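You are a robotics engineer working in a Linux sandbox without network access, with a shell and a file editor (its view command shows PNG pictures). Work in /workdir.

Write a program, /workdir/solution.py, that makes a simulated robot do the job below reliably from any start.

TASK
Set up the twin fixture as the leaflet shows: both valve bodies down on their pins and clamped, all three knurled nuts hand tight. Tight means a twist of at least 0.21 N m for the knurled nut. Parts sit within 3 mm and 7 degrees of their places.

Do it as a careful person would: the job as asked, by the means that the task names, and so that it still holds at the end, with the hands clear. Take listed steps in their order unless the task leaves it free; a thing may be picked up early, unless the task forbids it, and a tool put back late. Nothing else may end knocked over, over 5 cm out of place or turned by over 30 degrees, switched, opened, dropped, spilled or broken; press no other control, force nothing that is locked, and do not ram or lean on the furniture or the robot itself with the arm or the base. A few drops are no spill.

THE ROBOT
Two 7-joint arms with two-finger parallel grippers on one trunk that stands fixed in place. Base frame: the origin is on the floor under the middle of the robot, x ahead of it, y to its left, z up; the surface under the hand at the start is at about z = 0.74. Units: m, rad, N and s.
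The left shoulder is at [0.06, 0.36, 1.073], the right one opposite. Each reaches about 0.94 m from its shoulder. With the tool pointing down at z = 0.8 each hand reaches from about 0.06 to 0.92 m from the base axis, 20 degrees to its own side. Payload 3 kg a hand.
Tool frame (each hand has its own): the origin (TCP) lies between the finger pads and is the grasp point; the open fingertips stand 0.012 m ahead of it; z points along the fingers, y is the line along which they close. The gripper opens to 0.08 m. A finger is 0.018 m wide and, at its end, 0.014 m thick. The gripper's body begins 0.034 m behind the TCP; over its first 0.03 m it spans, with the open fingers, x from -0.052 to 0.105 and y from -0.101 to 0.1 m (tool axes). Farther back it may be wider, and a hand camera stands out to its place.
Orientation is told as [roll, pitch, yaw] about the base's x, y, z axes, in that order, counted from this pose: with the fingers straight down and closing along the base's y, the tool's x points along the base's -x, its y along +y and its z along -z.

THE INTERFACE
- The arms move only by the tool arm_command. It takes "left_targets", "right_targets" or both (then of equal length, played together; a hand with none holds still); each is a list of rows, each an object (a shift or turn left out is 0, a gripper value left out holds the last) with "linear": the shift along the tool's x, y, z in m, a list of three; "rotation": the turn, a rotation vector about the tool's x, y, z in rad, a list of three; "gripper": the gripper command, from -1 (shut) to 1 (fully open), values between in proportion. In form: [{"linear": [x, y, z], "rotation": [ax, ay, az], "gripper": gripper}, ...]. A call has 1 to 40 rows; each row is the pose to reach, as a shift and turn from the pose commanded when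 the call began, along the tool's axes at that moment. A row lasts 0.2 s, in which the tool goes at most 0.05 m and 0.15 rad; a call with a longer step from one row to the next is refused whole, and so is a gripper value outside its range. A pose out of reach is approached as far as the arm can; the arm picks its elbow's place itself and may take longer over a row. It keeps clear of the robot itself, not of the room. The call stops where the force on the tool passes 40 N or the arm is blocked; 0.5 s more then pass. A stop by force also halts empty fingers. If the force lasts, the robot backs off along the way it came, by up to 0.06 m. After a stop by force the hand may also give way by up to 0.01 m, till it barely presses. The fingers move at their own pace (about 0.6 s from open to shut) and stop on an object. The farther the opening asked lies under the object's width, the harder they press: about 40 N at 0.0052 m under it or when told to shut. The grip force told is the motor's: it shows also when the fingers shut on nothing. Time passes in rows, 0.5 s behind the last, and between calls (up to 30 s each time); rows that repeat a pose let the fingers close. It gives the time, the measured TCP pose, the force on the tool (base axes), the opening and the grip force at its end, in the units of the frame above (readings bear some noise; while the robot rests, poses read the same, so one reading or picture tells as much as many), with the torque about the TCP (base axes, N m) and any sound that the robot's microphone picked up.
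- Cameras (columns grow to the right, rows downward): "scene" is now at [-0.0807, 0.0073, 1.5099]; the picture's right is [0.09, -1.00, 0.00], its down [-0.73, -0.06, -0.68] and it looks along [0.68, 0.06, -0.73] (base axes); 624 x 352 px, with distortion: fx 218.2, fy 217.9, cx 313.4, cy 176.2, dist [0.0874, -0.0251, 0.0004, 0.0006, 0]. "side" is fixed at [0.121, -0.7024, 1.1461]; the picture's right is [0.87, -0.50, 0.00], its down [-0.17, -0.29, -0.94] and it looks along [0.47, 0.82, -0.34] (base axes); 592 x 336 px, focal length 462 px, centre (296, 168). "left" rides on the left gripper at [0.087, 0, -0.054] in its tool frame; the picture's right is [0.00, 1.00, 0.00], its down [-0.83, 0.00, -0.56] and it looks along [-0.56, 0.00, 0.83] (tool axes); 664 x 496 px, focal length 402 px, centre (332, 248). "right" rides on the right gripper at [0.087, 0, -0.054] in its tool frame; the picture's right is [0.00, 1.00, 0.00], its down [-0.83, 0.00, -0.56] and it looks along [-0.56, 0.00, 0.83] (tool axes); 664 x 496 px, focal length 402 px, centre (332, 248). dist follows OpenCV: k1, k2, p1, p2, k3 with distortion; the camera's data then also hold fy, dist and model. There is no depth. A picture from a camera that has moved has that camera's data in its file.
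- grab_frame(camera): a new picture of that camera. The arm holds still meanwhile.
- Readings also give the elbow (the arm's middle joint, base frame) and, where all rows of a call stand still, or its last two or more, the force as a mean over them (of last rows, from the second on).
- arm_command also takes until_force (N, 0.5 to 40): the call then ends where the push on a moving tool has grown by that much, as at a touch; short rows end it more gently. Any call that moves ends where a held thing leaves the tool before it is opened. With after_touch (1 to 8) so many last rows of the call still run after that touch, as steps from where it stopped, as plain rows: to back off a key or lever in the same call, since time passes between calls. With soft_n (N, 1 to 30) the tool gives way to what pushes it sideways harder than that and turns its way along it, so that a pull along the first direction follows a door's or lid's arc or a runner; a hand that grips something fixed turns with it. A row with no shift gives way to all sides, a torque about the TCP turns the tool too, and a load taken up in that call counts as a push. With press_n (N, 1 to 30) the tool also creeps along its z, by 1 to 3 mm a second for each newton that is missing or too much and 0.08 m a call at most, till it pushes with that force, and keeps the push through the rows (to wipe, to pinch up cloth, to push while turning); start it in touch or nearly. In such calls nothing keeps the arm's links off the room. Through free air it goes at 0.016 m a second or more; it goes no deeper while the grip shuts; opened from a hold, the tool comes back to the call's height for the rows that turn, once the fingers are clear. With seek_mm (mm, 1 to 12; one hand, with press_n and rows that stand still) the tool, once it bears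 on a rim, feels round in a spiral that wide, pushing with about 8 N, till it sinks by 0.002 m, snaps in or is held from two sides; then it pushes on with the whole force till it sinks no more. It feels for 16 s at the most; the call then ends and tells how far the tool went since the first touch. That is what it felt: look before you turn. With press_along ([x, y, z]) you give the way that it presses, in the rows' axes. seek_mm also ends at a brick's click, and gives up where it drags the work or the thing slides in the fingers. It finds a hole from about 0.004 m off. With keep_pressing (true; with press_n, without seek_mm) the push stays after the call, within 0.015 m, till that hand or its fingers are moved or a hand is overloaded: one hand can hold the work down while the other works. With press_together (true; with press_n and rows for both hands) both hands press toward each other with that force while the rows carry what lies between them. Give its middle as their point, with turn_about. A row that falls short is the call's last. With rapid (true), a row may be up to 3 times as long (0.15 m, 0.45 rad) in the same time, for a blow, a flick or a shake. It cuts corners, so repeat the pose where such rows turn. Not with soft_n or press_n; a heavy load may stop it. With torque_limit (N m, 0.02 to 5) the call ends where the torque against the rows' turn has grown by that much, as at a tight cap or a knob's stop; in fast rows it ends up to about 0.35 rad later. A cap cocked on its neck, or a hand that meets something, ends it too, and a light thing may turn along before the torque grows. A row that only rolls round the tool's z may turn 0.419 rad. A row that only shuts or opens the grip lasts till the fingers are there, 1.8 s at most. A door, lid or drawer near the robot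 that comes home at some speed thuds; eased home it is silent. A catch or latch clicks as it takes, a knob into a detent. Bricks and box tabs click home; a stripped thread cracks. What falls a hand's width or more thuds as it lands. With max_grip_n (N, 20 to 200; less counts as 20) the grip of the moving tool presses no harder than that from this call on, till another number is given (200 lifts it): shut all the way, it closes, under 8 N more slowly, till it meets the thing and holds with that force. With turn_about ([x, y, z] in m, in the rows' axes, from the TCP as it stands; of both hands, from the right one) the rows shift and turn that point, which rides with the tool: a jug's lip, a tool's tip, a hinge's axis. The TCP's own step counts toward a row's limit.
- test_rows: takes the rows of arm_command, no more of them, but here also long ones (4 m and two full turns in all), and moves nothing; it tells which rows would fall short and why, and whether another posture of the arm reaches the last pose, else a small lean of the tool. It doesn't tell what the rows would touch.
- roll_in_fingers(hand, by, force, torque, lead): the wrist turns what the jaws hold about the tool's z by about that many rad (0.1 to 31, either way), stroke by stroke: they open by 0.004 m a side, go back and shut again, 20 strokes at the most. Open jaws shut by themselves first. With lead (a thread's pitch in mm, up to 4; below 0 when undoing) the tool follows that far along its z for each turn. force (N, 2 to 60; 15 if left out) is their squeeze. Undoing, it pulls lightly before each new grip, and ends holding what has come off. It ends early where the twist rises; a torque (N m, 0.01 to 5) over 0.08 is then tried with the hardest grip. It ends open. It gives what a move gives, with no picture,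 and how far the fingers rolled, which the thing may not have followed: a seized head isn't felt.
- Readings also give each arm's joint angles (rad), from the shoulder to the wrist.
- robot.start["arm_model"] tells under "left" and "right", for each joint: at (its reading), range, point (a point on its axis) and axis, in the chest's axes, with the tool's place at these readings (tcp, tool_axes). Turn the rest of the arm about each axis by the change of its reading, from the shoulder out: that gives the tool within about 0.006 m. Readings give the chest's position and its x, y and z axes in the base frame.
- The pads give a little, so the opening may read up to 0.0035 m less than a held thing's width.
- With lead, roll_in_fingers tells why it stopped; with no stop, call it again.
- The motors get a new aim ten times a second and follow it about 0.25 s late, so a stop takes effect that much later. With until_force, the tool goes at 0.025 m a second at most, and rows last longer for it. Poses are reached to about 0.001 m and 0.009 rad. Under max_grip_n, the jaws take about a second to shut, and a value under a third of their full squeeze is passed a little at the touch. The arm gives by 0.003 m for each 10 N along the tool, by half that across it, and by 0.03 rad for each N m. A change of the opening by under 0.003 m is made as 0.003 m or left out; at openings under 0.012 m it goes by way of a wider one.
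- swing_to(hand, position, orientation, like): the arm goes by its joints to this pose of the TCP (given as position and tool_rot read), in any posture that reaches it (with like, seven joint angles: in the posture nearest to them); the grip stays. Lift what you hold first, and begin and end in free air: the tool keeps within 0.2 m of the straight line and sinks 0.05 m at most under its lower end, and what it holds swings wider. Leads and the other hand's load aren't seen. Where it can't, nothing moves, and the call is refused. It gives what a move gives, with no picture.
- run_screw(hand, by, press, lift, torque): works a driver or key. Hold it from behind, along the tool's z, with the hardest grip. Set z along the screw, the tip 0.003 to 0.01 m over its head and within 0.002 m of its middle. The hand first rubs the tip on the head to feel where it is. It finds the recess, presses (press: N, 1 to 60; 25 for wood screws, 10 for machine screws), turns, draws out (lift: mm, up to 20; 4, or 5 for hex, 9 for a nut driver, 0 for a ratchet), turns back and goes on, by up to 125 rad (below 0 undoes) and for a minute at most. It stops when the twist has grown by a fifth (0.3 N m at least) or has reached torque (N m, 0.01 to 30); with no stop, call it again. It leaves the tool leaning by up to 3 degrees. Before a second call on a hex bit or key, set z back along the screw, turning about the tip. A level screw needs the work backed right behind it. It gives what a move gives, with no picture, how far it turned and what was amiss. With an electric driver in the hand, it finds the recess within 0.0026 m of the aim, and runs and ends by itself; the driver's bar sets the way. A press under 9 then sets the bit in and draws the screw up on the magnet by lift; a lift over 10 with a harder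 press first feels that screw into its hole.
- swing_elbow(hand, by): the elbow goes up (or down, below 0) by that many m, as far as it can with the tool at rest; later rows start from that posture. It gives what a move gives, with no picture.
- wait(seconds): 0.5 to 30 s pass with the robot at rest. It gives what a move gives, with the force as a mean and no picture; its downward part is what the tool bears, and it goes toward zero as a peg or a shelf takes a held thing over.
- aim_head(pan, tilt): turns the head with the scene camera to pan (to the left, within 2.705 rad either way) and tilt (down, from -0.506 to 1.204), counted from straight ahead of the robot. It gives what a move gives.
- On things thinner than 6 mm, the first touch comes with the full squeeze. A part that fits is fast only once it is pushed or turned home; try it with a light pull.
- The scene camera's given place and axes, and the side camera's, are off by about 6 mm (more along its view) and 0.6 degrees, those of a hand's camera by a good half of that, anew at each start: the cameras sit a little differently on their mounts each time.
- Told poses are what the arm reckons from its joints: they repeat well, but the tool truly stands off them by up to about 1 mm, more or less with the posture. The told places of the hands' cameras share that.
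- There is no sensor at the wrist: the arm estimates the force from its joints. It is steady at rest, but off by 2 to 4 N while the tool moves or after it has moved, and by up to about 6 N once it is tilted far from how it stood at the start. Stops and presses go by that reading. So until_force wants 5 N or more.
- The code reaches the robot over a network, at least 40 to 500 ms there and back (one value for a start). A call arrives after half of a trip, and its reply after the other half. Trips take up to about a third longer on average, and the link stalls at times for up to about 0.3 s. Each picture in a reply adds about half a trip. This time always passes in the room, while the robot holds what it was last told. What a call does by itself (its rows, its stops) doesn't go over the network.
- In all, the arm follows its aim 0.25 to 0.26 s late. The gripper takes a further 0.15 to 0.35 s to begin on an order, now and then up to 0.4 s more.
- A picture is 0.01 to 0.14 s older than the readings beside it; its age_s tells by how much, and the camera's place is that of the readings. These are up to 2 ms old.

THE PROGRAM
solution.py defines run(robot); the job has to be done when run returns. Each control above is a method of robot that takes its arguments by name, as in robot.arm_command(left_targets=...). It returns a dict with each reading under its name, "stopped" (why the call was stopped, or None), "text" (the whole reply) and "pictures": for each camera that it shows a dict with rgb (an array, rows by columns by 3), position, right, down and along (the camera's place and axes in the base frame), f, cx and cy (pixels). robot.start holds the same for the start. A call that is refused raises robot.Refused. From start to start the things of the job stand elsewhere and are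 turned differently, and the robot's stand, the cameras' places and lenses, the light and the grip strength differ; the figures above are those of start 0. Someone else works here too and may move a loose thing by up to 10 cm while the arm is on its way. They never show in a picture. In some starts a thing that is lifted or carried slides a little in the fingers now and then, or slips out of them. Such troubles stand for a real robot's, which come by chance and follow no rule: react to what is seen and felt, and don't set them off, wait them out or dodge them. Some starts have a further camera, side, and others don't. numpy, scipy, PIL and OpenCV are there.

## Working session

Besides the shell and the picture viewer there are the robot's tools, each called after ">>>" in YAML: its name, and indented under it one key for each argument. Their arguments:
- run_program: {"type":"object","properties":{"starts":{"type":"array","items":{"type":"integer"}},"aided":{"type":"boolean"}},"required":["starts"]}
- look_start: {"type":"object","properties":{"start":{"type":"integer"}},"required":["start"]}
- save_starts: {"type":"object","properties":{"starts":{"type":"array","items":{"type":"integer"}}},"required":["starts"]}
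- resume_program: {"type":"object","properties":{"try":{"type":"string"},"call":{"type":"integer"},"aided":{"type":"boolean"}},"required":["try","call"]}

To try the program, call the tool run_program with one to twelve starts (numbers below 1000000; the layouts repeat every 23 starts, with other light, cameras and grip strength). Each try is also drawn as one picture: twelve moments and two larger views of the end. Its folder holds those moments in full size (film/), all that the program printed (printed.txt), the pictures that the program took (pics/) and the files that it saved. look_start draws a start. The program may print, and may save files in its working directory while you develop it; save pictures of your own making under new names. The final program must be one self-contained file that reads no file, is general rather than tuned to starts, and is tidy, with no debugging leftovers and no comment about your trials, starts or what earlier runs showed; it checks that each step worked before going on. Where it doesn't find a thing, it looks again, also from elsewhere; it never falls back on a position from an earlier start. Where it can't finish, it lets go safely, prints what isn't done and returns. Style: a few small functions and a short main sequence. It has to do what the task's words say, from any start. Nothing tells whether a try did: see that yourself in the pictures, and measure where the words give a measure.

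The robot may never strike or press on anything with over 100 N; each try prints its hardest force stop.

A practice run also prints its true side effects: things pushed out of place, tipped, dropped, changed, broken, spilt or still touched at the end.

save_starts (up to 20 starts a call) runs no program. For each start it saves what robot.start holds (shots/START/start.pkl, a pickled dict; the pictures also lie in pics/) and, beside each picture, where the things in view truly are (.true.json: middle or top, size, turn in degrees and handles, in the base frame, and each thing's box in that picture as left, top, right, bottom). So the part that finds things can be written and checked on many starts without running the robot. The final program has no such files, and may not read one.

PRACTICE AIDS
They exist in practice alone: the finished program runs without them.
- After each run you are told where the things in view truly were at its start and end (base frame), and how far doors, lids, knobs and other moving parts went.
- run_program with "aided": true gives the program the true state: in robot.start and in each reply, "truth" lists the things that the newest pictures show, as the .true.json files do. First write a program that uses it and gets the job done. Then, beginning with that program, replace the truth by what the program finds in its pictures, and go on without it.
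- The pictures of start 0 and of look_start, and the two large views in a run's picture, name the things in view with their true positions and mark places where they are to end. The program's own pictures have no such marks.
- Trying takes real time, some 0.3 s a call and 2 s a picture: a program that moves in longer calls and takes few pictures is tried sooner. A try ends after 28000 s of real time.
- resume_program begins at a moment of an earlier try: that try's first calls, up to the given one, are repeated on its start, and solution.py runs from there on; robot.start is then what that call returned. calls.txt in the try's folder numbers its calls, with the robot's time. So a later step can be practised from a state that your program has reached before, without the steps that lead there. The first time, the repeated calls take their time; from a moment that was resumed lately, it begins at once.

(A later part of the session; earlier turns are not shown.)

```bash
cd /workdir && ls && cat build.sh && wc -l src/*.py
```

```text
__pycache__
ba0.py
ba1.py
brief.py
build.sh
dev
lib0.py
meas.py
mm.py
mont.py
off.py
pics
runs
shots
solution.py
src
start0
survey_collect.py
t1.py
t10.py
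t11.py
t12.py
t13.py
t14.py
t15.py
t16.py
t17.py
t18.py
t19.py
t2.py
t3.py
t4.py
t5.py
t6.py
t7.py
t8.py
t9.py
tab.py
tmp
#!/bin/bash
# usage: build.sh dev/x.py  (dev build) | build.sh (final)
cd /workdir
if [ -z "$1" ]; then cat src/[a-f]_*.py > solution.py; else cat src/[a-f]_*.py dev/spy.py "$@" > solution.py; fi
python3 -m py_compile solution.py && wc -l solution.py
  217 src/a_core.py
  305 src/b_vision.py
  110 src/c_bench.py
  174 src/d_arm.py
  121 src/e_plan.py
  282 src/f_job.py
 1209 total
```

```bash
cd /workdir && cat src/a_core.py src/b_vision.py
```

```text
"""Sets up the twin fixture in the leaflet's order: pins, valve bodies, heel posts, clamps, washers, nuts.

Parts are found by fitting their outlines in the hand cameras, which are first calibrated on the fixture's
holes. Poses are 4 x 4 matrices in the base frame; a part's own origin is the middle of its foot.
"""
from collections import namedtuple
from dataclasses import dataclass
from functools import cache, cached_property
from itertools import combinations, cycle, product

import cv2
import numpy as np
from scipy.ndimage import map_coordinates
from scipy.optimize import least_squares
from scipy.spatial.transform import Rotation

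MM = 0.001
QUARTER = np.pi / 2
inv, norm = np.linalg.inv, np.linalg.norm


class Failed(Exception):
    """A step did not work out."""


# ---------------------------------------------------------------- poses

def shift(x=0.0, y=0.0, z=0.0):
    pose = np.eye(4)
    pose[:3, 3] = x, y, z
    return pose


def turn(x=0.0, y=0.0, z=0.0):
    pose = np.eye(4)
    pose[:3, :3] = cv2.Rodrigues(np.array([x, y, z], float))[0]
    return pose


def twist(six):
    return shift(*six[:3]) @ turn(*six[3:6])


def apply(pose, points):
    return points @ pose[:3, :3].T + pose[:3, 3]


def rotvec(pose):
    return Rotation.from_matrix(pose[:3, :3]).as_rotvec()


def about(point, motion):
    return shift(*point) @ motion @ shift(*-np.asarray(point))


def raised(pose, height):
    return shift(z=height) @ pose


def heading(vector):
    return np.arctan2(vector[..., 1], vector[..., 0])


def apart(pose, other):
    """How far two poses are apart; a turn counts by what it does about 0.1 m from its axis."""
    return norm((pose - other) * [0.07, 0.07, 0.07, 1], axis=(-2, -1))


def wrap(angle):
    return (angle + np.pi) % (2 * np.pi) - np.pi


def spins(count):
    return np.array([turn(z=2 * np.pi * i / count) for i in range(count)])


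SAME, DOWN = np.eye(4), turn(y=np.pi)


def tool_pose(point, yaw, pitch=0.0):
    """The tool at a point; a positive pitch raises its camera."""
    return shift(*point) @ turn(z=yaw) @ turn(y=pitch) @ DOWN


# ---------------------------------------------------------------- the things (sizes in mm)

def ring(diameter, z, x=0, y=0):
    angles = np.linspace(0, 2 * np.pi, 32, endpoint=False)
    return MM * np.c_[x + diameter / 2 * np.cos(angles), y + diameter / 2 * np.sin(angles), np.full(32, z)]


def lathe(*profile, y=0):
    return np.vstack([ring(*step, y=y) for step in profile])


def prism(width, *profile):
    return MM * np.array([[x, y, z] for x, z in profile for y in (-width / 2, width / 2)])


def block(length, width, low, high):
    return prism(width, *product((-length / 2, length / 2), (low, high)))


def lattice(*axes):
    return MM * np.array(list(product(*axes)))


def bores(low, high, *holes):
    return [(ring(d, z, x, y), way) for d, x, y in holes for z, way in ((high, 1), (low, -1))]


FLIPPED, ON_END, ON_SIDE = turn(x=np.pi), turn(y=-QUARTER), turn(x=QUARTER)


@dataclass(eq=False)
class Kind:
    name: str
    solids: list                # convex pieces
    marks: list = ()            # flat outlines, each with the way it faces (+1 up, -1 down)
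    grips: list = ()            # best first: the axis to close along, the width, the spot's x and z, its depth in the jaws
    entry: float = 0            # how far above its seat it first meets the fixture
    colour: str = ''
    hue: float = 0              # how far its edges show in hue rather than in brightness
    shiny: bool = False         # its sides mirror the bench, so only its marks show
    tumbles: tuple = ()         # the other ways it can lie than upright
    symmetry: int = 0           # like turns about its axis; 0 if round
    reversible: bool = False    # both ends are alike

    def __post_init__(self):
        self.points = np.vstack(self.solids)
        self.cloud = lattice(*np.linspace(self.points.min(0), self.points.max(0), 6).T / MM)
        self.height = self.points[:, 2].max()
        self.middle = np.array([0, 0, self.height / 2])


X, Y, Z = turn(z=QUARTER), SAME, turn(x=QUARTER)
PIN = Kind('locating pin',
           [lathe((5.6, 0), (7.9, 2.3), (7.9, 12)), lathe((17, 12), (17.9, 12.5), (17.9, 21.5), (17, 22)),
            lathe((7.9, 22), (7.9, 31.7), (5.6, 34))],
           grips=[(Y, 7.9, 0, 30, 7), (Y, 7.9, 0, 32, 7), (Y, 17.9, 0, 21, 8.5), (Y, 7.9, 0, 32, 9), (Z, 34, 4, 17, 6)],
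           entry=12, colour='yellow', hue=0.75, tumbles=(ON_END,), reversible=True)
POST = Kind('heel post',
            [lathe((6.4, 0), (7.8, 1), (7.8, 12)), lathe((15.7, 12), (15.7, 41.8)), lathe((6, 42), (6, 47), (4, 49))],
            grips=[(Y, 15.7, 0, 32, 7), (Y, 15.7, 0, 32, 10), (Y, 15.7, 0, 31, 11.5), (Y, 15.7, 0, 20, 7), (Z, 49, 4, 24.5, 6)],
            entry=12, colour='red', tumbles=(ON_END,))
BODY = Kind('valve body', [block(70, 50, 0, 20)],
            [(block(69.8, 49.8, 19.9, 19.9), 1)] + bores(0, 20, (8.6, -22, 0), (8.6, 22, 0), (12, 0, -12), (12, 0, 12)),
            grips=[(Y, 50, 0, 11, 7), (X, 70, 0, 11, 7), (Y, 50, 15, 11, 7)], entry=12, shiny=True, symmetry=2)
STRAP = Kind('strap clamp', [prism(25.6, (-35, 0), (-35, 12), (19, 12), (35, 5.2), (35, 0))],
             bores(0, 12, (9.4, 7, 0), (7, -23, 0)),
             grips=[(Y, 25.6, 0, 7, 7), (Y, 25.6, 0, 8, 10), (Y, 25.6, -24, 8, 8), (Y, 25.6, 20, 8, 8),
                    (X, 70, 0, 4, 9.5), (X, 70, 0, 4, 13), (Z, 12, -8, 6, 5)],
             entry=26, colour='blue', hue=0.5, tumbles=(FLIPPED, ON_SIDE, inv(ON_SIDE)), symmetry=1)
BRIDGE = Kind('bridge clamp', [block(47.7, 25.7, 5.2, 17), block(28.5, 25.7, 0, 5.2)], bores(0, 17, (9.4, 0, 0)),
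              grips=[(Y, 25.7, 0, 11, 7.5), (Y, 25.7, 0, 11, 11), (Y, 25.7, 14, 11, 8), (X, 47.7, 0, 11, 7.5), (Z, 17, 0, 8.5, 5)],
              entry=31, colour='yellow', hue=0.5, tumbles=(FLIPPED, ON_SIDE, ON_END), symmetry=2)
WASHER = Kind('washer', [lathe((22.8, 0.4), (22.8, 4.6))], bores(0.6, 4.4, (9, 0, 0)),
              grips=[(Y, 22.8, 0, 2.5, 8), (Y, 22.8, 0, 2.5, 10.3), (Y, 22.8, 4, 2.5, 10.3)], entry=9, reversible=True)
NUT = Kind('knurled nut', [lathe((18, 0), (18, 8)), lathe((29.6, 8.5), (29.6, 18.5))], bores(1, 17.8, (7.8, 0, 0)),
           grips=[(Y, 29.6, 0, 13.5, 4.5), (Y, 29.6, 0, 13.5, 8), (Y, 29.6, 0, 13.5, 11), (Z, 18.5, 0, 9.2, 7)],
           entry=2, colour='dark', tumbles=(FLIPPED, ON_END))
KINDS = (PIN, BODY, POST, BRIDGE, STRAP, WASHER, NUT)

# The fixture's origin is the middle of its top; its y runs along the studs.
HOLES = [(8.3, 0, y) for y in (-134, -72, -28, 28, 72, 134)]
SCREWS = [(12.8, x, y) for x in (-40, 40) for y in (-148, 148)]
STUDS = (-104, 0, 104)
PLATE = Kind('fixture', [block(112, 324, -20, 0)] + [lathe((9, 0), (9, 56), y=y) for y in STUDS],
             [(ring(d, 0, x, y), 1) for d, x, y in HOLES + SCREWS], shiny=True)

# The leaflet's steps: each part with its seat on the fixture (y, z and turn).
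STEPS = ([(PIN, y, -12, 0) for y in (-72, -28, 28, 72)] + [(BODY, y, 10, QUARTER) for y in (-50.6, 50.6)]
         + [(POST, y, -12, 0) for y in (-134, 134)]
         + [(BRIDGE, 0, 25, QUARTER), (STRAP, -111, 30, QUARTER), (STRAP, 111, 30, -QUARTER)]
         + [(WASHER, y, 42, 0) for y in STUDS] + [(NUT, y, 47, 0) for y in STUDS])

# A washer is let go on its stud and a nut is set on the stud's tip, so far above their seats.
LET_GO = {WASHER: 5 * MM, NUT: 7.8 * MM}

# The leaflet leans back from the front edge of its foot; the washers wait on a board's pegs.
LEAFLET = [apply(shift(x * MM), block(10, 432, 0, min(8 + 1.75 * x, 265))) for x in range(2, 200, 10)]
PEGS = (-60, 0, 60)
BOARD = [block(62, 196, 0, 12)] + [lathe((20, 0), (20, 20.5), y=y) for y in PEGS]


@dataclass(eq=False)
class Part:
    kind: Kind
    pose: np.ndarray
    score: float = 1.0

    @property
    def middle(self):
        return apply(self.pose, self.kind.middle)

    @property
    def solids(self):
        return [apply(self.pose, solid) for solid in self.kind.solids]

    def distance(self, other):
        return norm(self.middle - other.middle)

    def lean(self, other):
        """The angle between the two poses, as far as it shows."""
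        axes = (self.pose[:3, :3] * other.pose[:3, :3]).sum(0)
        upward = abs(axes[2]) if self.kind.reversible else axes[2]
        forward = (1, axes[0], abs(axes[0]))[self.kind.symmetry]
        return np.arccos(np.clip(min(upward, forward), -1, 1))

    def matches(self, other, distance=4 * MM, angle=0.3):
        return self.kind is other.kind and self.distance(other) < distance and self.lean(other) < angle


def resting(kind, attitude, point):
    """The pose of a part that lies on a level top with its middle over the point."""
    pose = attitude @ shift(*-kind.middle)
    return shift(point[0], point[1], point[2] - apply(pose, kind.points)[:, 2].min()) @ pose


# ---------------------------------------------------------------- pictures

CAMERA = np.array([[0, -0.8268, -0.5625, 0.0867], [1, 0, 0, 0], [0, -0.5625, 0.8268, -0.0538], [0, 0, 0, 1]])
ON_BENCH = (0.02, 0.02, 0, 0, 0, 0.3)


def disc(size):
    return cv2.getStructuringElement(cv2.MORPH_ELLIPSE, (size, size))


def hull(pixels):
    return cv2.convexHull(pixels.astype(np.float32))


def paint(image, pixels, value=1):
    cv2.fillConvexPoly(image, np.round(hull(pixels) * 16).astype(np.int32), value, shift=4)


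def pad_boxes(width):
    """The two fingertips at an opening, in the tool's frame."""
    return [apply(shift(y=side * (width / 2 + 7 * MM)), block(18, 14, -6, 12)) for side in (-1, 1)]


@dataclass
class Calibration:
    mount: np.ndarray           # how the camera sits off its told place on the hand
    base: np.ndarray            # how the arm's reckoning is off the other arm's
    bench_colour: np.ndarray = None


class View:
    """A picture of a hand's camera, taken with the fingers this wide apart."""

    def __init__(self, picture, width, calibration):
        axes = np.array([picture['right'], picture['down'], picture['along']]).T
        self.told = shift(*picture['position']) @ turn(*Rotation.from_matrix(axes).as_rotvec())
        self.rgb = cv2.GaussianBlur(np.asarray(picture['rgb'], np.float32), (0, 0), 0.7)
        self.f, self.centre = picture['f'], np.array([picture['cx'], picture['cy']]) - 0.5
        self.size = np.array(self.rgb.shape[1::-1])
        self.width = width
        self.correct(calibration)

    def correct(self, calibration):
        self.tool, self.camera = calibration.base @ self.told @ inv(CAMERA), calibration.base @ self.told @ calibration.mount
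        self.to_camera, self.eye, self.calibration = inv(self.camera), self.camera[:3, 3], calibration

    def project(self, points):
        local = apply(self.to_camera, np.atleast_2d(points))
        return self.centre + self.f * local[:, :2] / np.maximum(local[:, 2:], 0.01)

    def on_level(self, pixels, z):
        """Where the rays through these pixels meet the height z."""
        pixels = np.atleast_2d(pixels)
        rays = np.c_[(pixels - self.centre) / self.f, np.ones(len(pixels))] @ self.camera[:3, :3].T
        return self.eye + rays * (z - self.eye[2]) / np.minimum(rays[:, 2:], -0.01)

    def shows(self, pixels, margin=3):
        return ((pixels > margin) & (pixels < self.size - 1 - margin)).all(axis=1)

    def cover(self, solids):
        """The mask of the pixels that these convex solids take up."""
        mask = np.zeros(self.rgb.shape[:2], np.uint8)
        for solid in solids:
            paint(mask, self.project(solid))
        return mask

    @cached_property
    def free(self):
        """The mask of the pixels that the fingers leave free."""
        pads = pad_boxes(self.width)
        roots = [np.vstack([pad[::2], pad + [0, np.sign(pad[0, 1]) * 14 * MM, -30 * MM]]) for pad in pads]
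        return 1 - cv2.dilate(self.cover([apply(self.tool, solid) for solid in pads + roots]), disc(13))

    def sees(self, points):
        pixels = self.project(points)
        return self.shows(pixels, 0).all() and self.free[tuple(pixels.astype(int).T[::-1])].all()

    @cached_property
    def masks(self):
        """The pixels sorted by their colour against the bench's own green."""
        image = cv2.GaussianBlur(self.rgb, (0, 0), 0.8) / self.calibration.bench_colour + 0.02
        red, light, blue = image[..., 0] / image[..., 1], image[..., 1], image[..., 2] / image[..., 1]
        masks = {'red': (red > 2.0) & (blue > 0.7), 'yellow': (blue < 0.84) & (red > 1.08), 'blue': blue > 1.38}
        plain = ~(masks['red'] | masks['yellow'] | masks['blue'])
        masks['dark'] = plain & ((blue > 1.055) & (light < 1.3) | (light < 0.36))
        masks['bench'] = plain & (red < 1.12) & (abs(blue - 1) < 0.08) & (light > 0.3)
        return {name: cv2.morphologyEx(mask.astype(np.uint8), cv2.MORPH_CLOSE, disc(3)) & self.free for name, mask in masks.items()}


def outline(view, kind, pose):
    """Points along the edges that a part shows, with the edges' normals in the picture."""
    eye = apply(inv(pose), view.eye)
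    solids = [] if kind.shiny else kind.solids
    shapes = [apply(pose, s) for s in solids + [m for m, way in kind.marks if way * (eye[2] - m[0, 2]) > 0.015]]
    flat = [view.project(shape) for shape in shapes]
    points, normals = [np.empty((0, 3))], [np.empty((0, 2))]
    for index, (shape, pixels) in enumerate(zip(shapes, flat)):
        loop = cv2.convexHull(pixels.astype(np.float32), returnPoints=False).ravel()
        loop = np.r_[loop, loop[0]]
        steps = np.diff(pixels[loop], axis=0)
        lengths = np.r_[0, np.cumsum(norm(steps, axis=1))]
        at = np.linspace(0, lengths[-1], int(np.clip(lengths[-1] / 2, 12, 150)), endpoint=False)
        along = steps[np.searchsorted(lengths, at, 'right').clip(1, len(steps)) - 1]
        spots = np.c_[tuple(np.interp(at, lengths, shape[loop, axis]) for axis in range(3))]
        others = [hull(flat[i]) for i in range(len(solids)) if i != index and index < len(solids)]
        free = [all(cv2.pointPolygonTest(h, tuple(p), True) < -0.7 for h in others) for p in view.project(spots)]
        points.append(spots[free])
        normals.append((along[:, ::-1] * [1, -1] / (norm(along, axis=1, keepdims=True) + 1e-9))[free])
    return np.vstack(points), np.vstack(normals)


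def hidden(view, points, boxes):
    """Which points lie behind any of the boxes, which are square to the tool."""
    to_tool = inv(view.tool)
    eye, rays = apply(to_tool, view.eye), (points - view.eye) @ to_tool[:3, :3].T + 1e-12
    behind = np.zeros(len(points), bool)
    for box in boxes:
        near, far = np.sort([(box.min(0) - 0.4 * MM - eye) / rays, (box.max(0) + 0.4 * MM - eye) / rays], axis=0)
        behind |= (near.max(1) < far.min(1)) & (near.max(1) < 1)
    return behind


def edges(view, kind, pose, reach):
    """For each outline point in sight: the point, its normal, the nearest strong edge, and whether there is one."""
    points, normals = outline(view, kind, pose)
    pixels = view.project(points)
    seen = view.shows(pixels) & ~hidden(view, points, pad_boxes(view.width))
    points, normals, pixels = points[seen], normals[seen], pixels[seen]
    offsets = np.arange(-reach - 0.5, reach + 0.6, 0.25)
    probes = pixels[:, None] + offsets[:, None] * normals[:, None]
    colours = np.stack([map_coordinates(view.rgb[..., c], probes.T[::-1], order=1, mode='nearest').T for c in range(3)], -1)
    light = colours.sum(2, keepdims=True) + 30
    shades = np.dstack([(1 - kind.hue) * colours / np.sqrt(light.mean(1, keepdims=True)), 27 * kind.hue * colours / light])
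    slope = norm(shades[:, 4:] - shades[:, :-4], axis=2)
    offsets = offsets[2:-2]
    best = (slope * np.exp(-0.5 * (offsets / reach) ** 2)).argmax(1)
    peak = slope[np.arange(len(best)), best]
    weights = np.maximum(slope - 0.7 * peak[:, None], 0) * (abs(offsets - offsets[best, None]) <= 1.5)
    found = (weights * offsets).sum(1) / (weights.sum(1) + 1e-9)
    return points, normals, pixels + found[:, None] * normals, (peak > 0.3) & (abs(found) < reach - 0.3)


def fit(views, kind, pose, slack=ON_BENCH, axes=SAME, reaches=(5, 3, 2)):
    """Moves a pose till its outline lies on the pictures' edges; gives it and the share of the outline that does.

    slack is how far it may be off along and about the given axes.
    """
    frame = shift(*apply(pose, kind.middle)) @ turn(*rotvec(axes))
    slack, moved = np.array(slack, float), np.zeros(6)
    posed = lambda six: frame @ twist(six) @ inv(frame) @ pose
    for reach in reaches:
        found = [(view, *edges(view, kind, posed(moved), reach)) for view in views]
        to_part, sharp = inv(posed(moved)), np.concatenate([entry[4] for entry in found])
        if sharp.sum() < 12:
            return pose, 0.0

        def misses(six):
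            motion = posed(six) @ to_part
            return np.concatenate([((v.project(apply(motion, p)) - q) * n).sum(1) for v, p, n, q, _ in found])[sharp]

        miss = misses(moved)
        slopes = np.array([(misses(moved + 1e-5 * unit) - miss) / 1e-5 * s for unit, s in zip(np.eye(6), slack)]).T
        step, so_far = np.zeros(6), moved / np.maximum(slack, 1e-12)
        for scale in np.geomspace(reach / 2, 0.5, 6):
            weighted = slopes.T * 0.2 / (1 + ((miss + slopes @ step) / scale) ** 2)
            step = -np.linalg.solve(weighted @ slopes + np.eye(6), weighted @ miss + so_far)
        moved = moved + step * slack
    return posed(moved), float((abs(misses(moved)) < 0.8).sum() / len(sharp))


def spots(view, contrasts=(0.66,)):
    """The middles of the small, round, dark spots in a picture: holes and screw heads."""
    grey, found = view.rgb.mean(2) + 1, []
    against = grey / cv2.morphologyEx(grey, cv2.MORPH_CLOSE, disc(31))
    for contrast in contrasts:
        for contour in cv2.findContours((against < contrast).astype(np.uint8), cv2.RETR_LIST, cv2.CHAIN_APPROX_NONE)[0]:
            if len(contour) >= 8:
                middle, (short, long), _ = cv2.fitEllipse(contour)
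                oval = cv2.contourArea(contour) > 0.68 * short * long and 2.5 < short and long < min(45, 3 * short)
                if oval and all(norm(np.subtract(middle, other)) > 1.5 for other in found):
                    found.append(middle)
    return np.reshape(found, (-1, 2))


def find_plate(view, z):
    """The fixture's pose that explains most dark spots in a picture, and how many these are."""
    pattern = MM * np.array([(x, y, 0) for _, x, y in HOLES + SCREWS])
    holes, best = view.on_level(spots(view), z), (None, 0)
    for a, b in combinations(holes[np.argsort(holes[:, 1])], 2):
        for c, d in combinations(pattern[:len(HOLES)], 2):
            if abs(norm(b - a) - (d - c)[1]) < 5 * MM:
                pose = shift(*(a + b) / 2) @ turn(z=heading(b - a) - QUARTER) @ shift(*-(c + d) / 2)
                count = (norm(apply(pose, pattern)[:, None] - holes, axis=2).min(1) < 4 * MM).sum()
                best = max(best, (pose, count), key=lambda entry: entry[1])
    return best


def solve_mount(views, plate):
    """The camera mount and the fixture's pose that agree best with these pictures of its holes."""
    found = []
    for view in views:
        pose, count = find_plate(view, plate[2, 3])
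        if count >= 5 and norm(pose - plate) < 0.05:
            pose, _ = fit([view], PLATE, pose, (0.01, 0.01, 0.01, 0.03, 0.03, 0.03))
            points, normals, pixels, sharp = edges(view, PLATE, pose, 2)
            found.append((view, apply(inv(pose), points[sharp]), normals[sharp], pixels[sharp]))
    if len(found) < 3:
        raise Failed('the fixture shows in too few pictures to calibrate on')

    def misses(x):
        pose = plate @ twist([*x[6:9], 0, 0, x[9]])
        for view in views:
            view.correct(Calibration(twist(x[:6]), SAME))
        return np.concatenate([((v.project(apply(pose, p)) - q) * n).sum(1) for v, p, n, q in found] + [x[:6] * 100])

    x = least_squares(misses, np.zeros(10), loss='soft_l1', f_scale=0.5, x_scale=MM).x
    if np.median(abs(misses(x))) > 0.7:
        raise Failed('the camera could not be calibrated')
    return twist(x[:6]), plate @ twist([*x[6:9], 0, 0, x[9]])


def bench_colour(views, fixture):
    points = apply(fixture, lattice(range(-220, 120, 20), range(-500, 500, 20), [-20]))
    points = points[abs(apply(inv(fixture), points)[:, :2] / [0.09, 0.2]).max(1) > 1]
    return np.median([view.rgb[tuple(view.project(point)[0, ::-1].astype(int))]
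                      for view in views for point in points if view.sees(point)], axis=0)


# ---------------------------------------------------------------- finding parts

def blob_guesses(view, kind, contour, z, bears):
    """For each way a part can lie, the pose whose shape is most like a blob of its colour."""
    x, y, width, height = cv2.boundingRect(contour)
    corner = np.array([x - width // 2, y - height // 2])
    blob = cv2.fillPoly(np.zeros((2 * height, 2 * width), np.uint8), [contour - corner], 1)
    middle = np.argwhere(blob).mean(0)[::-1] + corner

    def likeness(pose):
        shape = np.zeros_like(blob)
        for solid in kind.solids:
            paint(shape, view.project(apply(pose, solid)) - corner)
        return (shape & blob).sum() / (shape | blob).sum()

    for rest in (SAME, *kind.tumbles):
        level = apply(resting(kind, rest, (0, 0, z)), kind.middle)[2]
        point = np.r_[view.on_level(middle, level)[0, :2], z]
        if bears(point) and likeness(resting(kind, rest, point)) > 0.15:
            turns = 1 if kind.symmetry == 0 and abs(rest[2, 2]) > 0.9 else 24
            pose = max((resting(kind, spin @ rest, point) for spin in spins(turns)), key=likeness)
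            if likeness(pose) > 0.5:
                yield pose
                if turns > 1 and not kind.reversible:
                    yield about(point, turn(z=np.pi)) @ pose


def guesses(view, kind, marks, ground, z, bears):
    """Rough poses on a top at height z, from coloured blobs and from holes."""
    if kind.colour:
        for contour in cv2.findContours(view.masks[kind.colour] & ground, cv2.RETR_EXTERNAL, cv2.CHAIN_APPROX_SIMPLE)[0]:
            if 60 < cv2.contourArea(contour) < 40000:
                yield from blob_guesses(view, kind, contour, z, bears)
    holes = view.on_level(marks, z + kind.height - MM) * [1, 1, 0] + [0, 0, z]
    holes = holes[bears(holes)]
    if kind in (WASHER, NUT):
        yield from (shift(*hole) for hole in holes)
    if kind is BODY:
        for (a, b), (spacing, yaw) in product(combinations(holes, 2), ((44 * MM, 0), (24 * MM, QUARTER))):
            if abs(norm(b - a) - spacing) < 2 * MM and (norm(holes - (a + b) / 2, axis=1) < 24 * MM).sum() >= 3:
                yield shift(*(a + b) / 2) @ turn(z=heading(b - a) + yaw)


def colour_match(view, part):
    """How well a part's shape agrees with the patch of its colour, from 0 to 1."""
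    if not part.kind.colour:
        return 1.0
    shape = view.cover(part.solids) & view.free
    patch = view.masks[part.kind.colour] & cv2.dilate(shape, np.ones((2 * int(np.sqrt(shape.sum()) / 6) + 1,) * 2))
    return min(1.0, (shape & patch).sum() / max((shape | patch).sum(), 1) / (0.6 if part.kind is NUT else 0.85))


def sighting(view, kind, pose):
    """Fits a guess to a picture and scores it; a part is upright unless it clearly isn't."""
    if not view.sees(apply(pose, kind.middle)) or colour_match(view, Part(kind, pose)) < 0.3:
        return Part(kind, pose, 0.0)
    part = Part(kind, *fit([view], kind, pose, reaches=(5, 3, 2) if kind.colour else (2.5, 2)))
    part.score *= colour_match(view, part) * (1.0 if pose[2, 2] > 0.9 else 0.9)
    return part


def vote(views, seen):
    """The parts that the pictures agree on, best first; each explains away other sightings of its pixels."""
    def support(part):
        scores = [max((other.score for other in found if part.matches(other)), default=0) for found in seen]
        return sum(scores) / sum(score > 0 or view.sees(apply(part.pose, part.kind.points)) for view, score in zip(views, scores))

    parts = []
    while any(seen):
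        best = max((part for found in seen for part in found), key=lambda part: support(part) + 0.01 * part.score)
        parts.append(Part(best.kind, best.pose, support(best)))
        shapes = [hull(view.project(np.vstack(best.solids))) for view in views]
        seen = [[part for part in found if cv2.pointPolygonTest(shape, tuple(view.project(part.middle)[0]), True) < -3]
                for view, shape, found in zip(views, shapes, seen)]
    return [part for part in parts if part.score > 0.25]
```

```bash
cd /workdir && cat src/c_bench.py src/d_arm.py
```

```text
# ---------------------------------------------------------------- the bench

CELL, CORNER, CELLS = 2 * MM, np.array([0.1, -0.9]), (540, 940)
LEVELS = np.array([0, 12, 20.5]) * MM               # of the tops that a part can lie on, above the bench
WORK_AREA = apply(shift(x=0.055), block(600, 1320, -20, -20))
Maps = namedtuple('Maps', 'tight roomy wide brink')     # things' heights with three margins; the bench's edge zone


def cells(points):
    index = np.clip(np.round((points[..., :2] - CORNER) / CELL).astype(int), 0, np.array(CELLS) - 1)
    return index[..., 0], index[..., 1]


def relief(solids):
    """A map of the solids' heights."""
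    heights = np.zeros(CELLS, np.float32)
    for solid in sorted(solids, key=lambda solid: solid[:, 2].max()):
        paint(heights, ((solid[:, :2] - CORNER) / CELL)[:, ::-1], solid[:, 2].max())
    return heights


def chart(views, z):
    """A map of where something else than the bare bench shows, from 0 to 1."""
    grid = np.c_[CORNER + CELL * np.indices(CELLS).reshape(2, -1).T, np.full(np.prod(CELLS), z)]
    seen, bare = np.zeros((2, *CELLS), np.float32)
    for view in views:
        pixels = view.project(grid).astype(np.float32).reshape(*CELLS, 2)
        seen += cv2.remap(view.free, pixels, None, cv2.INTER_NEAREST)
        bare += cv2.remap(view.masks['bench'], pixels, None, cv2.INTER_NEAREST)
    return np.clip(1.5 - 3 * bare / np.maximum(seen, 1), 0, 1)


def find_shape(covered, area, shape, surround, yaws, z):
    """The pose of the patch in the area that is most like a shape with bare bench round it."""
    reach = int(norm(surround, axis=1).max() / CELL) + 1
    best = (0.0, None)
    for yaw in np.radians(yaws):
        inner, outer = np.zeros((2, 2 * reach + 1, 2 * reach + 1), np.float32)
        for mask, corners in ((inner, shape), (outer, surround)):
            paint(mask, apply(turn(z=yaw), corners)[:, 1::-1] / CELL + reach)
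        rim = outer * (1 - inner)
        likeness = cv2.filter2D(covered, -1, inner / inner.sum() - rim / rim.sum()) * area
        point = CORNER + CELL * np.array(np.unravel_index(likeness.argmax(), CELLS))
        best = max(best, (likeness.max(), shift(*point, z) @ turn(z=yaw)), key=lambda entry: entry[0])
    return [best[1]] if best[0] > 0.45 else []


class Bench:
    """What stands where: the fixture, the leaflet, the parts, and the heights of all else."""

    def __init__(self, fixture, views, placed):
        self.fixture, self.z = fixture, fixture[2, 3] - 20 * MM
        self.area = relief([apply(fixture, WORK_AREA)]) > 0
        self.loose, self.placed = [], placed
        plate = relief(Part(PLATE, fixture).solids[:1])
        covered = chart(views, self.z) * (plate == 0)
        leaflets = find_shape(covered, self.area, lattice((0, 36), (-212, 212), [0]), lattice((-12, 36), (-232, 232), [0]), range(-30, 31), self.z)
        if not leaflets:
            raise Failed('the leaflet is not in sight')
        boards = find_shape(covered, self.area, block(50, 184, 0, 0), block(74, 208, 0, 0), range(-90, 90, 2), self.z)
        self.leaflet = [apply(pose, solid) for pose in leaflets for solid in LEAFLET]
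        known = np.maximum(plate, relief(self.leaflet + [apply(pose, solid) for pose in boards for solid in BOARD]))
        self.ground = np.maximum(known, self.z)
        self.notice(views)
        pegs = [Part(WASHER, pose @ shift(0, y * MM, LEVELS[-1]), 0.3) for pose in boards for y in PEGS]
        if self.lacks(WASHER):
            self.loose += [peg for peg in pegs if not any(peg.matches(part, 15 * MM) for part in self.loose)]
        explained = cv2.dilate(np.maximum(known, relief(self.solids())), disc(9)) > 0
        clutter = cv2.morphologyEx(((covered > 0.5) & ~explained).astype(np.uint8), cv2.MORPH_OPEN, disc(11))
        self.ground = np.maximum(self.ground, cv2.dilate(clutter, disc(3)) * np.float32(self.z + LEVELS[-1]))

    def solids(self, without=None):
        return [solid for part in [Part(PLATE, self.fixture)] + self.loose + self.placed if part is not without for solid in part.solids]

    def heights(self, without=None):
        heights = np.maximum(self.ground, relief(self.solids(without)))
        brink = cv2.dilate(np.uint8(~self.area), np.ones((71, 71)))
        return Maps(*(cv2.dilate(heights, margin) for margin in (disc(3), disc(7), np.ones((41, 41)))), brink)

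    def bears(self, points):
        """Whether a part can lie at these points."""
        return self.area[cells(points)] & (abs(self.ground[cells(points)] - points[..., 2]) < 2 * MM)

    def lacks(self, kind):
        return sum(part.kind is kind for part in self.loose + self.placed) < sum(step[0] is kind for step in STEPS)

    def of(self, kind):
        return [part for part in self.loose if part.kind is kind]

    def forget(self, *parts):
        self.loose = [part for part in self.loose if not any(part.matches(other, 15 * MM, np.inf) for other in parts)]

    def sightings(self, view, expected=()):
        """The loose parts that one picture may show."""
        ground = view.free & (1 - view.cover(self.leaflet + [solid for part in self.placed for solid in part.solids]))
        marks = spots(view, (0.5, 0.65, 0.8))
        marks = marks[map_coordinates(ground, marks.T[::-1], order=0) > 0]
        tried = [sighting(view, kind, pose) for kind, z in product(KINDS, self.z + LEVELS)
                 for pose in guesses(view, kind, marks, ground, z, self.bears)]
        tried += [sighting(view, part.kind, part.pose) for part in expected]
        return [part for part in tried if part.score > 0.45]

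    def notice(self, views):
        """Adds the loose parts in these pictures that aren't known yet."""
        for part in vote(views, [self.sightings(view) for view in views]):
            new = all(other.distance(part) > 15 * MM for other in self.of(part.kind))
            if new and (part.score > 0.65 or self.lacks(part.kind)):
                self.loose.append(part)


# ---------------------------------------------------------------- the arms

OPEN = 80 * MM
FINGER = np.vstack([lattice((-9, 0, 9), ys, [z]) for ys, z in (((0, 7, 14), 12), ([17], -6), ([20], -18), ([27], -34))])
HAND = np.vstack([lattice(np.linspace(-16, 16, 4), np.linspace(-102, 102, 15), [-34]),
                  lattice((-27, 27), np.linspace(-102, 102, 15), (-45, -70, -95)),
                  lattice((-52, -40), (-30, -15, 0, 15, 30), (-41, -61, -81)),
                  lattice((45, 65, 85), (-45, -30, -15, 0, 15, 30, 45), [-44]),
                  lattice([106], (-45, -30, -15, 0, 15, 30, 45), (-66, -85)),
                  ring(176, -110)[::2], ring(176, -135)[::2]])
UPPER_ARM, FOREARM, WRIST, WRIST_OFFSET, WRIST_RADIUS = 0.327, 0.393, 0.207, 0.088, 0.075
READINGS = ('position', 'tool_rot', 'width', 'wrist_torque')


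def yaw_of(poses):
    return heading(poses[..., 1]) - QUARTER


def gaps(poses, points, heights):
    """For each pose, the least height of its points above the map."""
    world = points @ poses[..., :3, :3].swapaxes(-1, -2) + poses[..., None, :3, 3]
    return (world[..., 2] - heights[cells(world)]).min(-1)


class Hand:
    """An arm with its gripper and camera."""

    def __init__(self, robot, name):
        self.robot, self.name, self.side = robot, name, 1 if name == 'left' else -1
        self.shoulder = robot.start['chest position'] + np.array([0.06, 0.36 * self.side, 0])
        self.home = tool_pose((0.35, 0.58 * self.side, 1.08), 0)
        self.calibration, self.shunned = Calibration(SAME, SAME), []
        self.note(robot.start)

    def note(self, reply):
        """Takes in a reply's readings; gives the reason if the call was stopped."""
        position, angles, self.width, self.torque = (reply[f'{self.name}_{key}'] for key in READINGS)
        attitude = turn(*Rotation.from_euler('xyz', angles).as_rotvec())
        self.pose = self.reading = self.calibration.base @ shift(*position) @ attitude @ DOWN
        return reply['stopped']

    def look(self):
        view = View(self.robot.grab_frame(camera=self.name)['pictures'][self.name], self.width, self.calibration)
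        self.pose = view.tool
        return view

    def calibrate(self, mount, base, views, fixture):
        self.calibration, self.pose = Calibration(mount, base), base @ inv(self.calibration.base) @ self.pose
        for view in views:
            view.correct(self.calibration)
        self.calibration.bench_colour = bench_colour(views, fixture)

    def holds(self, width):
        return -3.5 * MM < self.width - width < 1.5 * MM

    # What the arm can do

    def bearing(self, poses):
        """The yaw at which the wrist's roll is in the middle of its range."""
        return heading(poses[..., :3, 3] - self.shoulder) - self.side * np.pi / 4

    def wrist(self, poses):
        """The places of the last joint and of the forearm's end."""
        along = poses[..., :3, 2]
        joint = poses[..., :3, 3] - WRIST * along
        across = np.cross(along, np.cross(self.shoulder - joint, along))
        return joint, joint + WRIST_OFFSET * across / norm(across, axis=-1, keepdims=True)

    def stretch(self, poses):
        return norm(self.wrist(poses)[1] - self.shoulder, axis=-1)

    def strain(self, poses):
        """How awkward the poses are for this arm; infinite where it can't take them."""
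        stretch, lean = self.stretch(poses), np.arccos(np.clip(-poses[..., 2, 2], -1, 1))
        roll = abs(wrap(yaw_of(poses) - self.bearing(poses)))
        able = (stretch > 0.22) & (stretch < 0.715) & (lean < 1.15) & (roll < 2.65)
        able &= (abs(poses[..., 2, 1]) < 0.15) & (self.side * poses[..., 1, 3] > -0.28)
        for pose in self.shunned:
            able &= apart(poses, pose) > 0.025
        cost = 3 * lean * (1 + lean) + ((roll + 0.5 * lean) / 2.2) ** 4 + 2500 * np.maximum(stretch - 0.68, 0) ** 2
        return np.where(able, cost + 6 * self.bent_back(poses), np.inf)

    def bent_back(self, poses):
        """Whether the wrist has to bend outward from the forearm to about its limit."""
        line = self.wrist(poses)[1] - self.shoulder
        length = norm(line, axis=-1)
        forearm = np.arccos(np.minimum((FOREARM ** 2 + length ** 2 - UPPER_ARM ** 2) / (2 * FOREARM * length), 1))
        return np.arccos((line * poses[..., :3, 2]).sum(-1) / length) < forearm - 0.33

    def room(self, poses, openings, finger_map, maps):
        """How far the fingers, and the rest of the hand, are above what lies under them."""
        finger = FINGER + np.multiply.outer(openings, [0, 0.5, 0])[..., None, :]
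        wrist = np.stack(self.wrist(poses), -2)
        wrist = (wrist[..., 2] - WRIST_RADIUS - maps.wide[cells(wrist)]).min(-1)
        return (gaps(poses, np.concatenate([finger, finger * [1, -1, 1]], -2), finger_map),
                np.minimum(gaps(poses, HAND, maps.roomy), wrist))

    def reaches(self, *corners):
        rows = self.rows(self.sweep([self.pose, *corners], 0.2, 0.6))
        return 'fall short' not in self.robot.test_rows(**rows)['text']

    # Moves

    def sweep(self, corners, step, angle=0.13):
        """The poses along straight lines between the corners, with the wrist's roll kept in its range."""
        def state(pose):
            yaw = self.bearing(pose) + wrap(yaw_of(pose) - self.bearing(pose))
            return np.r_[pose[:3, 3], yaw, rotvec(turn(z=-yaw) @ pose @ DOWN)]

        poses = []
        for start, end in zip(map(state, corners), map(state, corners[1:])):
            way = end - start
            count = int(max(norm(way[:3]) / step, (abs(way[3]) + norm(way[4:])) / angle)) + 1
            poses += [shift(*s[:3]) @ turn(z=s[3]) @ turn(*s[4:]) @ DOWN for s in np.linspace(start, end, count + 1)[1:]]
        return poses

    def rows(self, poses, opening=None):
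        grip = {} if opening is None else {'gripper': float(np.clip(2 * opening / OPEN - 1, -1, 1))}
        steps = inv(self.pose) @ np.array(poses)
        return {f'{self.name}_targets': [{'linear': s[:3, 3].tolist(), 'rotation': rotvec(s).tolist(), **grip} for s in steps]}

    def play(self, poses, opening=None, **options):
        """Plays a row for each pose; gives the reason if the arm was stopped."""
        for first in range(0, len(poses), 40):
            some = poses[first:first + 40]
            stopped = self.note(self.robot.arm_command(**self.rows(some, opening), **options))
            if stopped or apart(self.reading, some[-1]) > 10 * MM:
                return stopped or 'the arm fell short'
            if apart(self.reading, some[-1]) < 2.5 * MM:
                self.pose = some[-1]
        return None

    def move(self, *corners, opening=None, step=0.045):
        """Goes through free air."""
        stopped = self.play(self.sweep([self.pose, *corners], step), opening)
        if stopped:
            raise Failed(stopped)

    def feel(self, *corners, step=2 * MM, force=8):
        """Goes slowly; tells whether it stopped at a touch."""
        return bool(self.play(self.sweep([self.pose, *corners], step), until_force=force))

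    def grip(self, opening):
        self.play([self.pose], opening, max_grip_n=40)

    def route(self, corners, maps, load, opening):
        """The cost and the poses of a way that climbs over things in ramps; a load is kept low and over bare bench."""
        poses = np.array([corners[0], *self.sweep(corners, 14 * MM, 0.064)])
        gap, under = np.min(self.room(poses, opening, maps.roomy, maps), 0), cells(poses[:, :3, 3])
        if load is None:
            lift, toll = np.maximum(20 * MM - gap, 0), 0
        else:
            lift = 15 * MM - np.minimum(gap, gaps(poses, load, maps.roomy))
            toll = 2 * (maps.roomy[under] - maps.roomy.min()) + 0.03 * maps.brink[under]
        way = np.r_[0, np.cumsum(norm(np.diff(poses[:, :2, 3], axis=0), axis=1))]
        poses[:, 2, 3] = (poses[:, 2, 3] + lift - np.maximum(abs(way - way[:, None]) - 15 * MM, 0)).max(1)
        return (0.02 + toll + (self.stretch(poses) > 0.715)) @ np.gradient(way) + 0.1 * poses[:, 2, 3].max(), poses

    def travel(self, end, maps, load=None, opening=None):
        """Goes up, over and down to a pose, where need be by way of places nearer to the robot."""
        ways = ([self.pose, shift(-first) @ self.pose, shift(-last) @ end, end] for first, last in product((0, 0.1, 0.17), repeat=2))
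        routes = (self.route(corners, maps, load, max(self.width, opening or 0)) for corners in ways)
        poses = min(routes, key=lambda route: route[0])[1]
        self.move(poses[0], *poses[::2], poses[-1], end, opening=opening)

    def lookout(self, point, distance, pitch, yaw):
        """The pose from which the camera looks at a point, or as near to that as the arm reaches."""
        pose = tool_pose(point, yaw * self.side, pitch) @ shift(*-apply(CAMERA, np.array([0, 0, distance])))
        inward = (self.shoulder - point) * [1, 1, 0]
        while self.stretch(pose) > 0.69:
            pose = shift(*5 * MM * inward / norm(inward)) @ pose
        return pose
```

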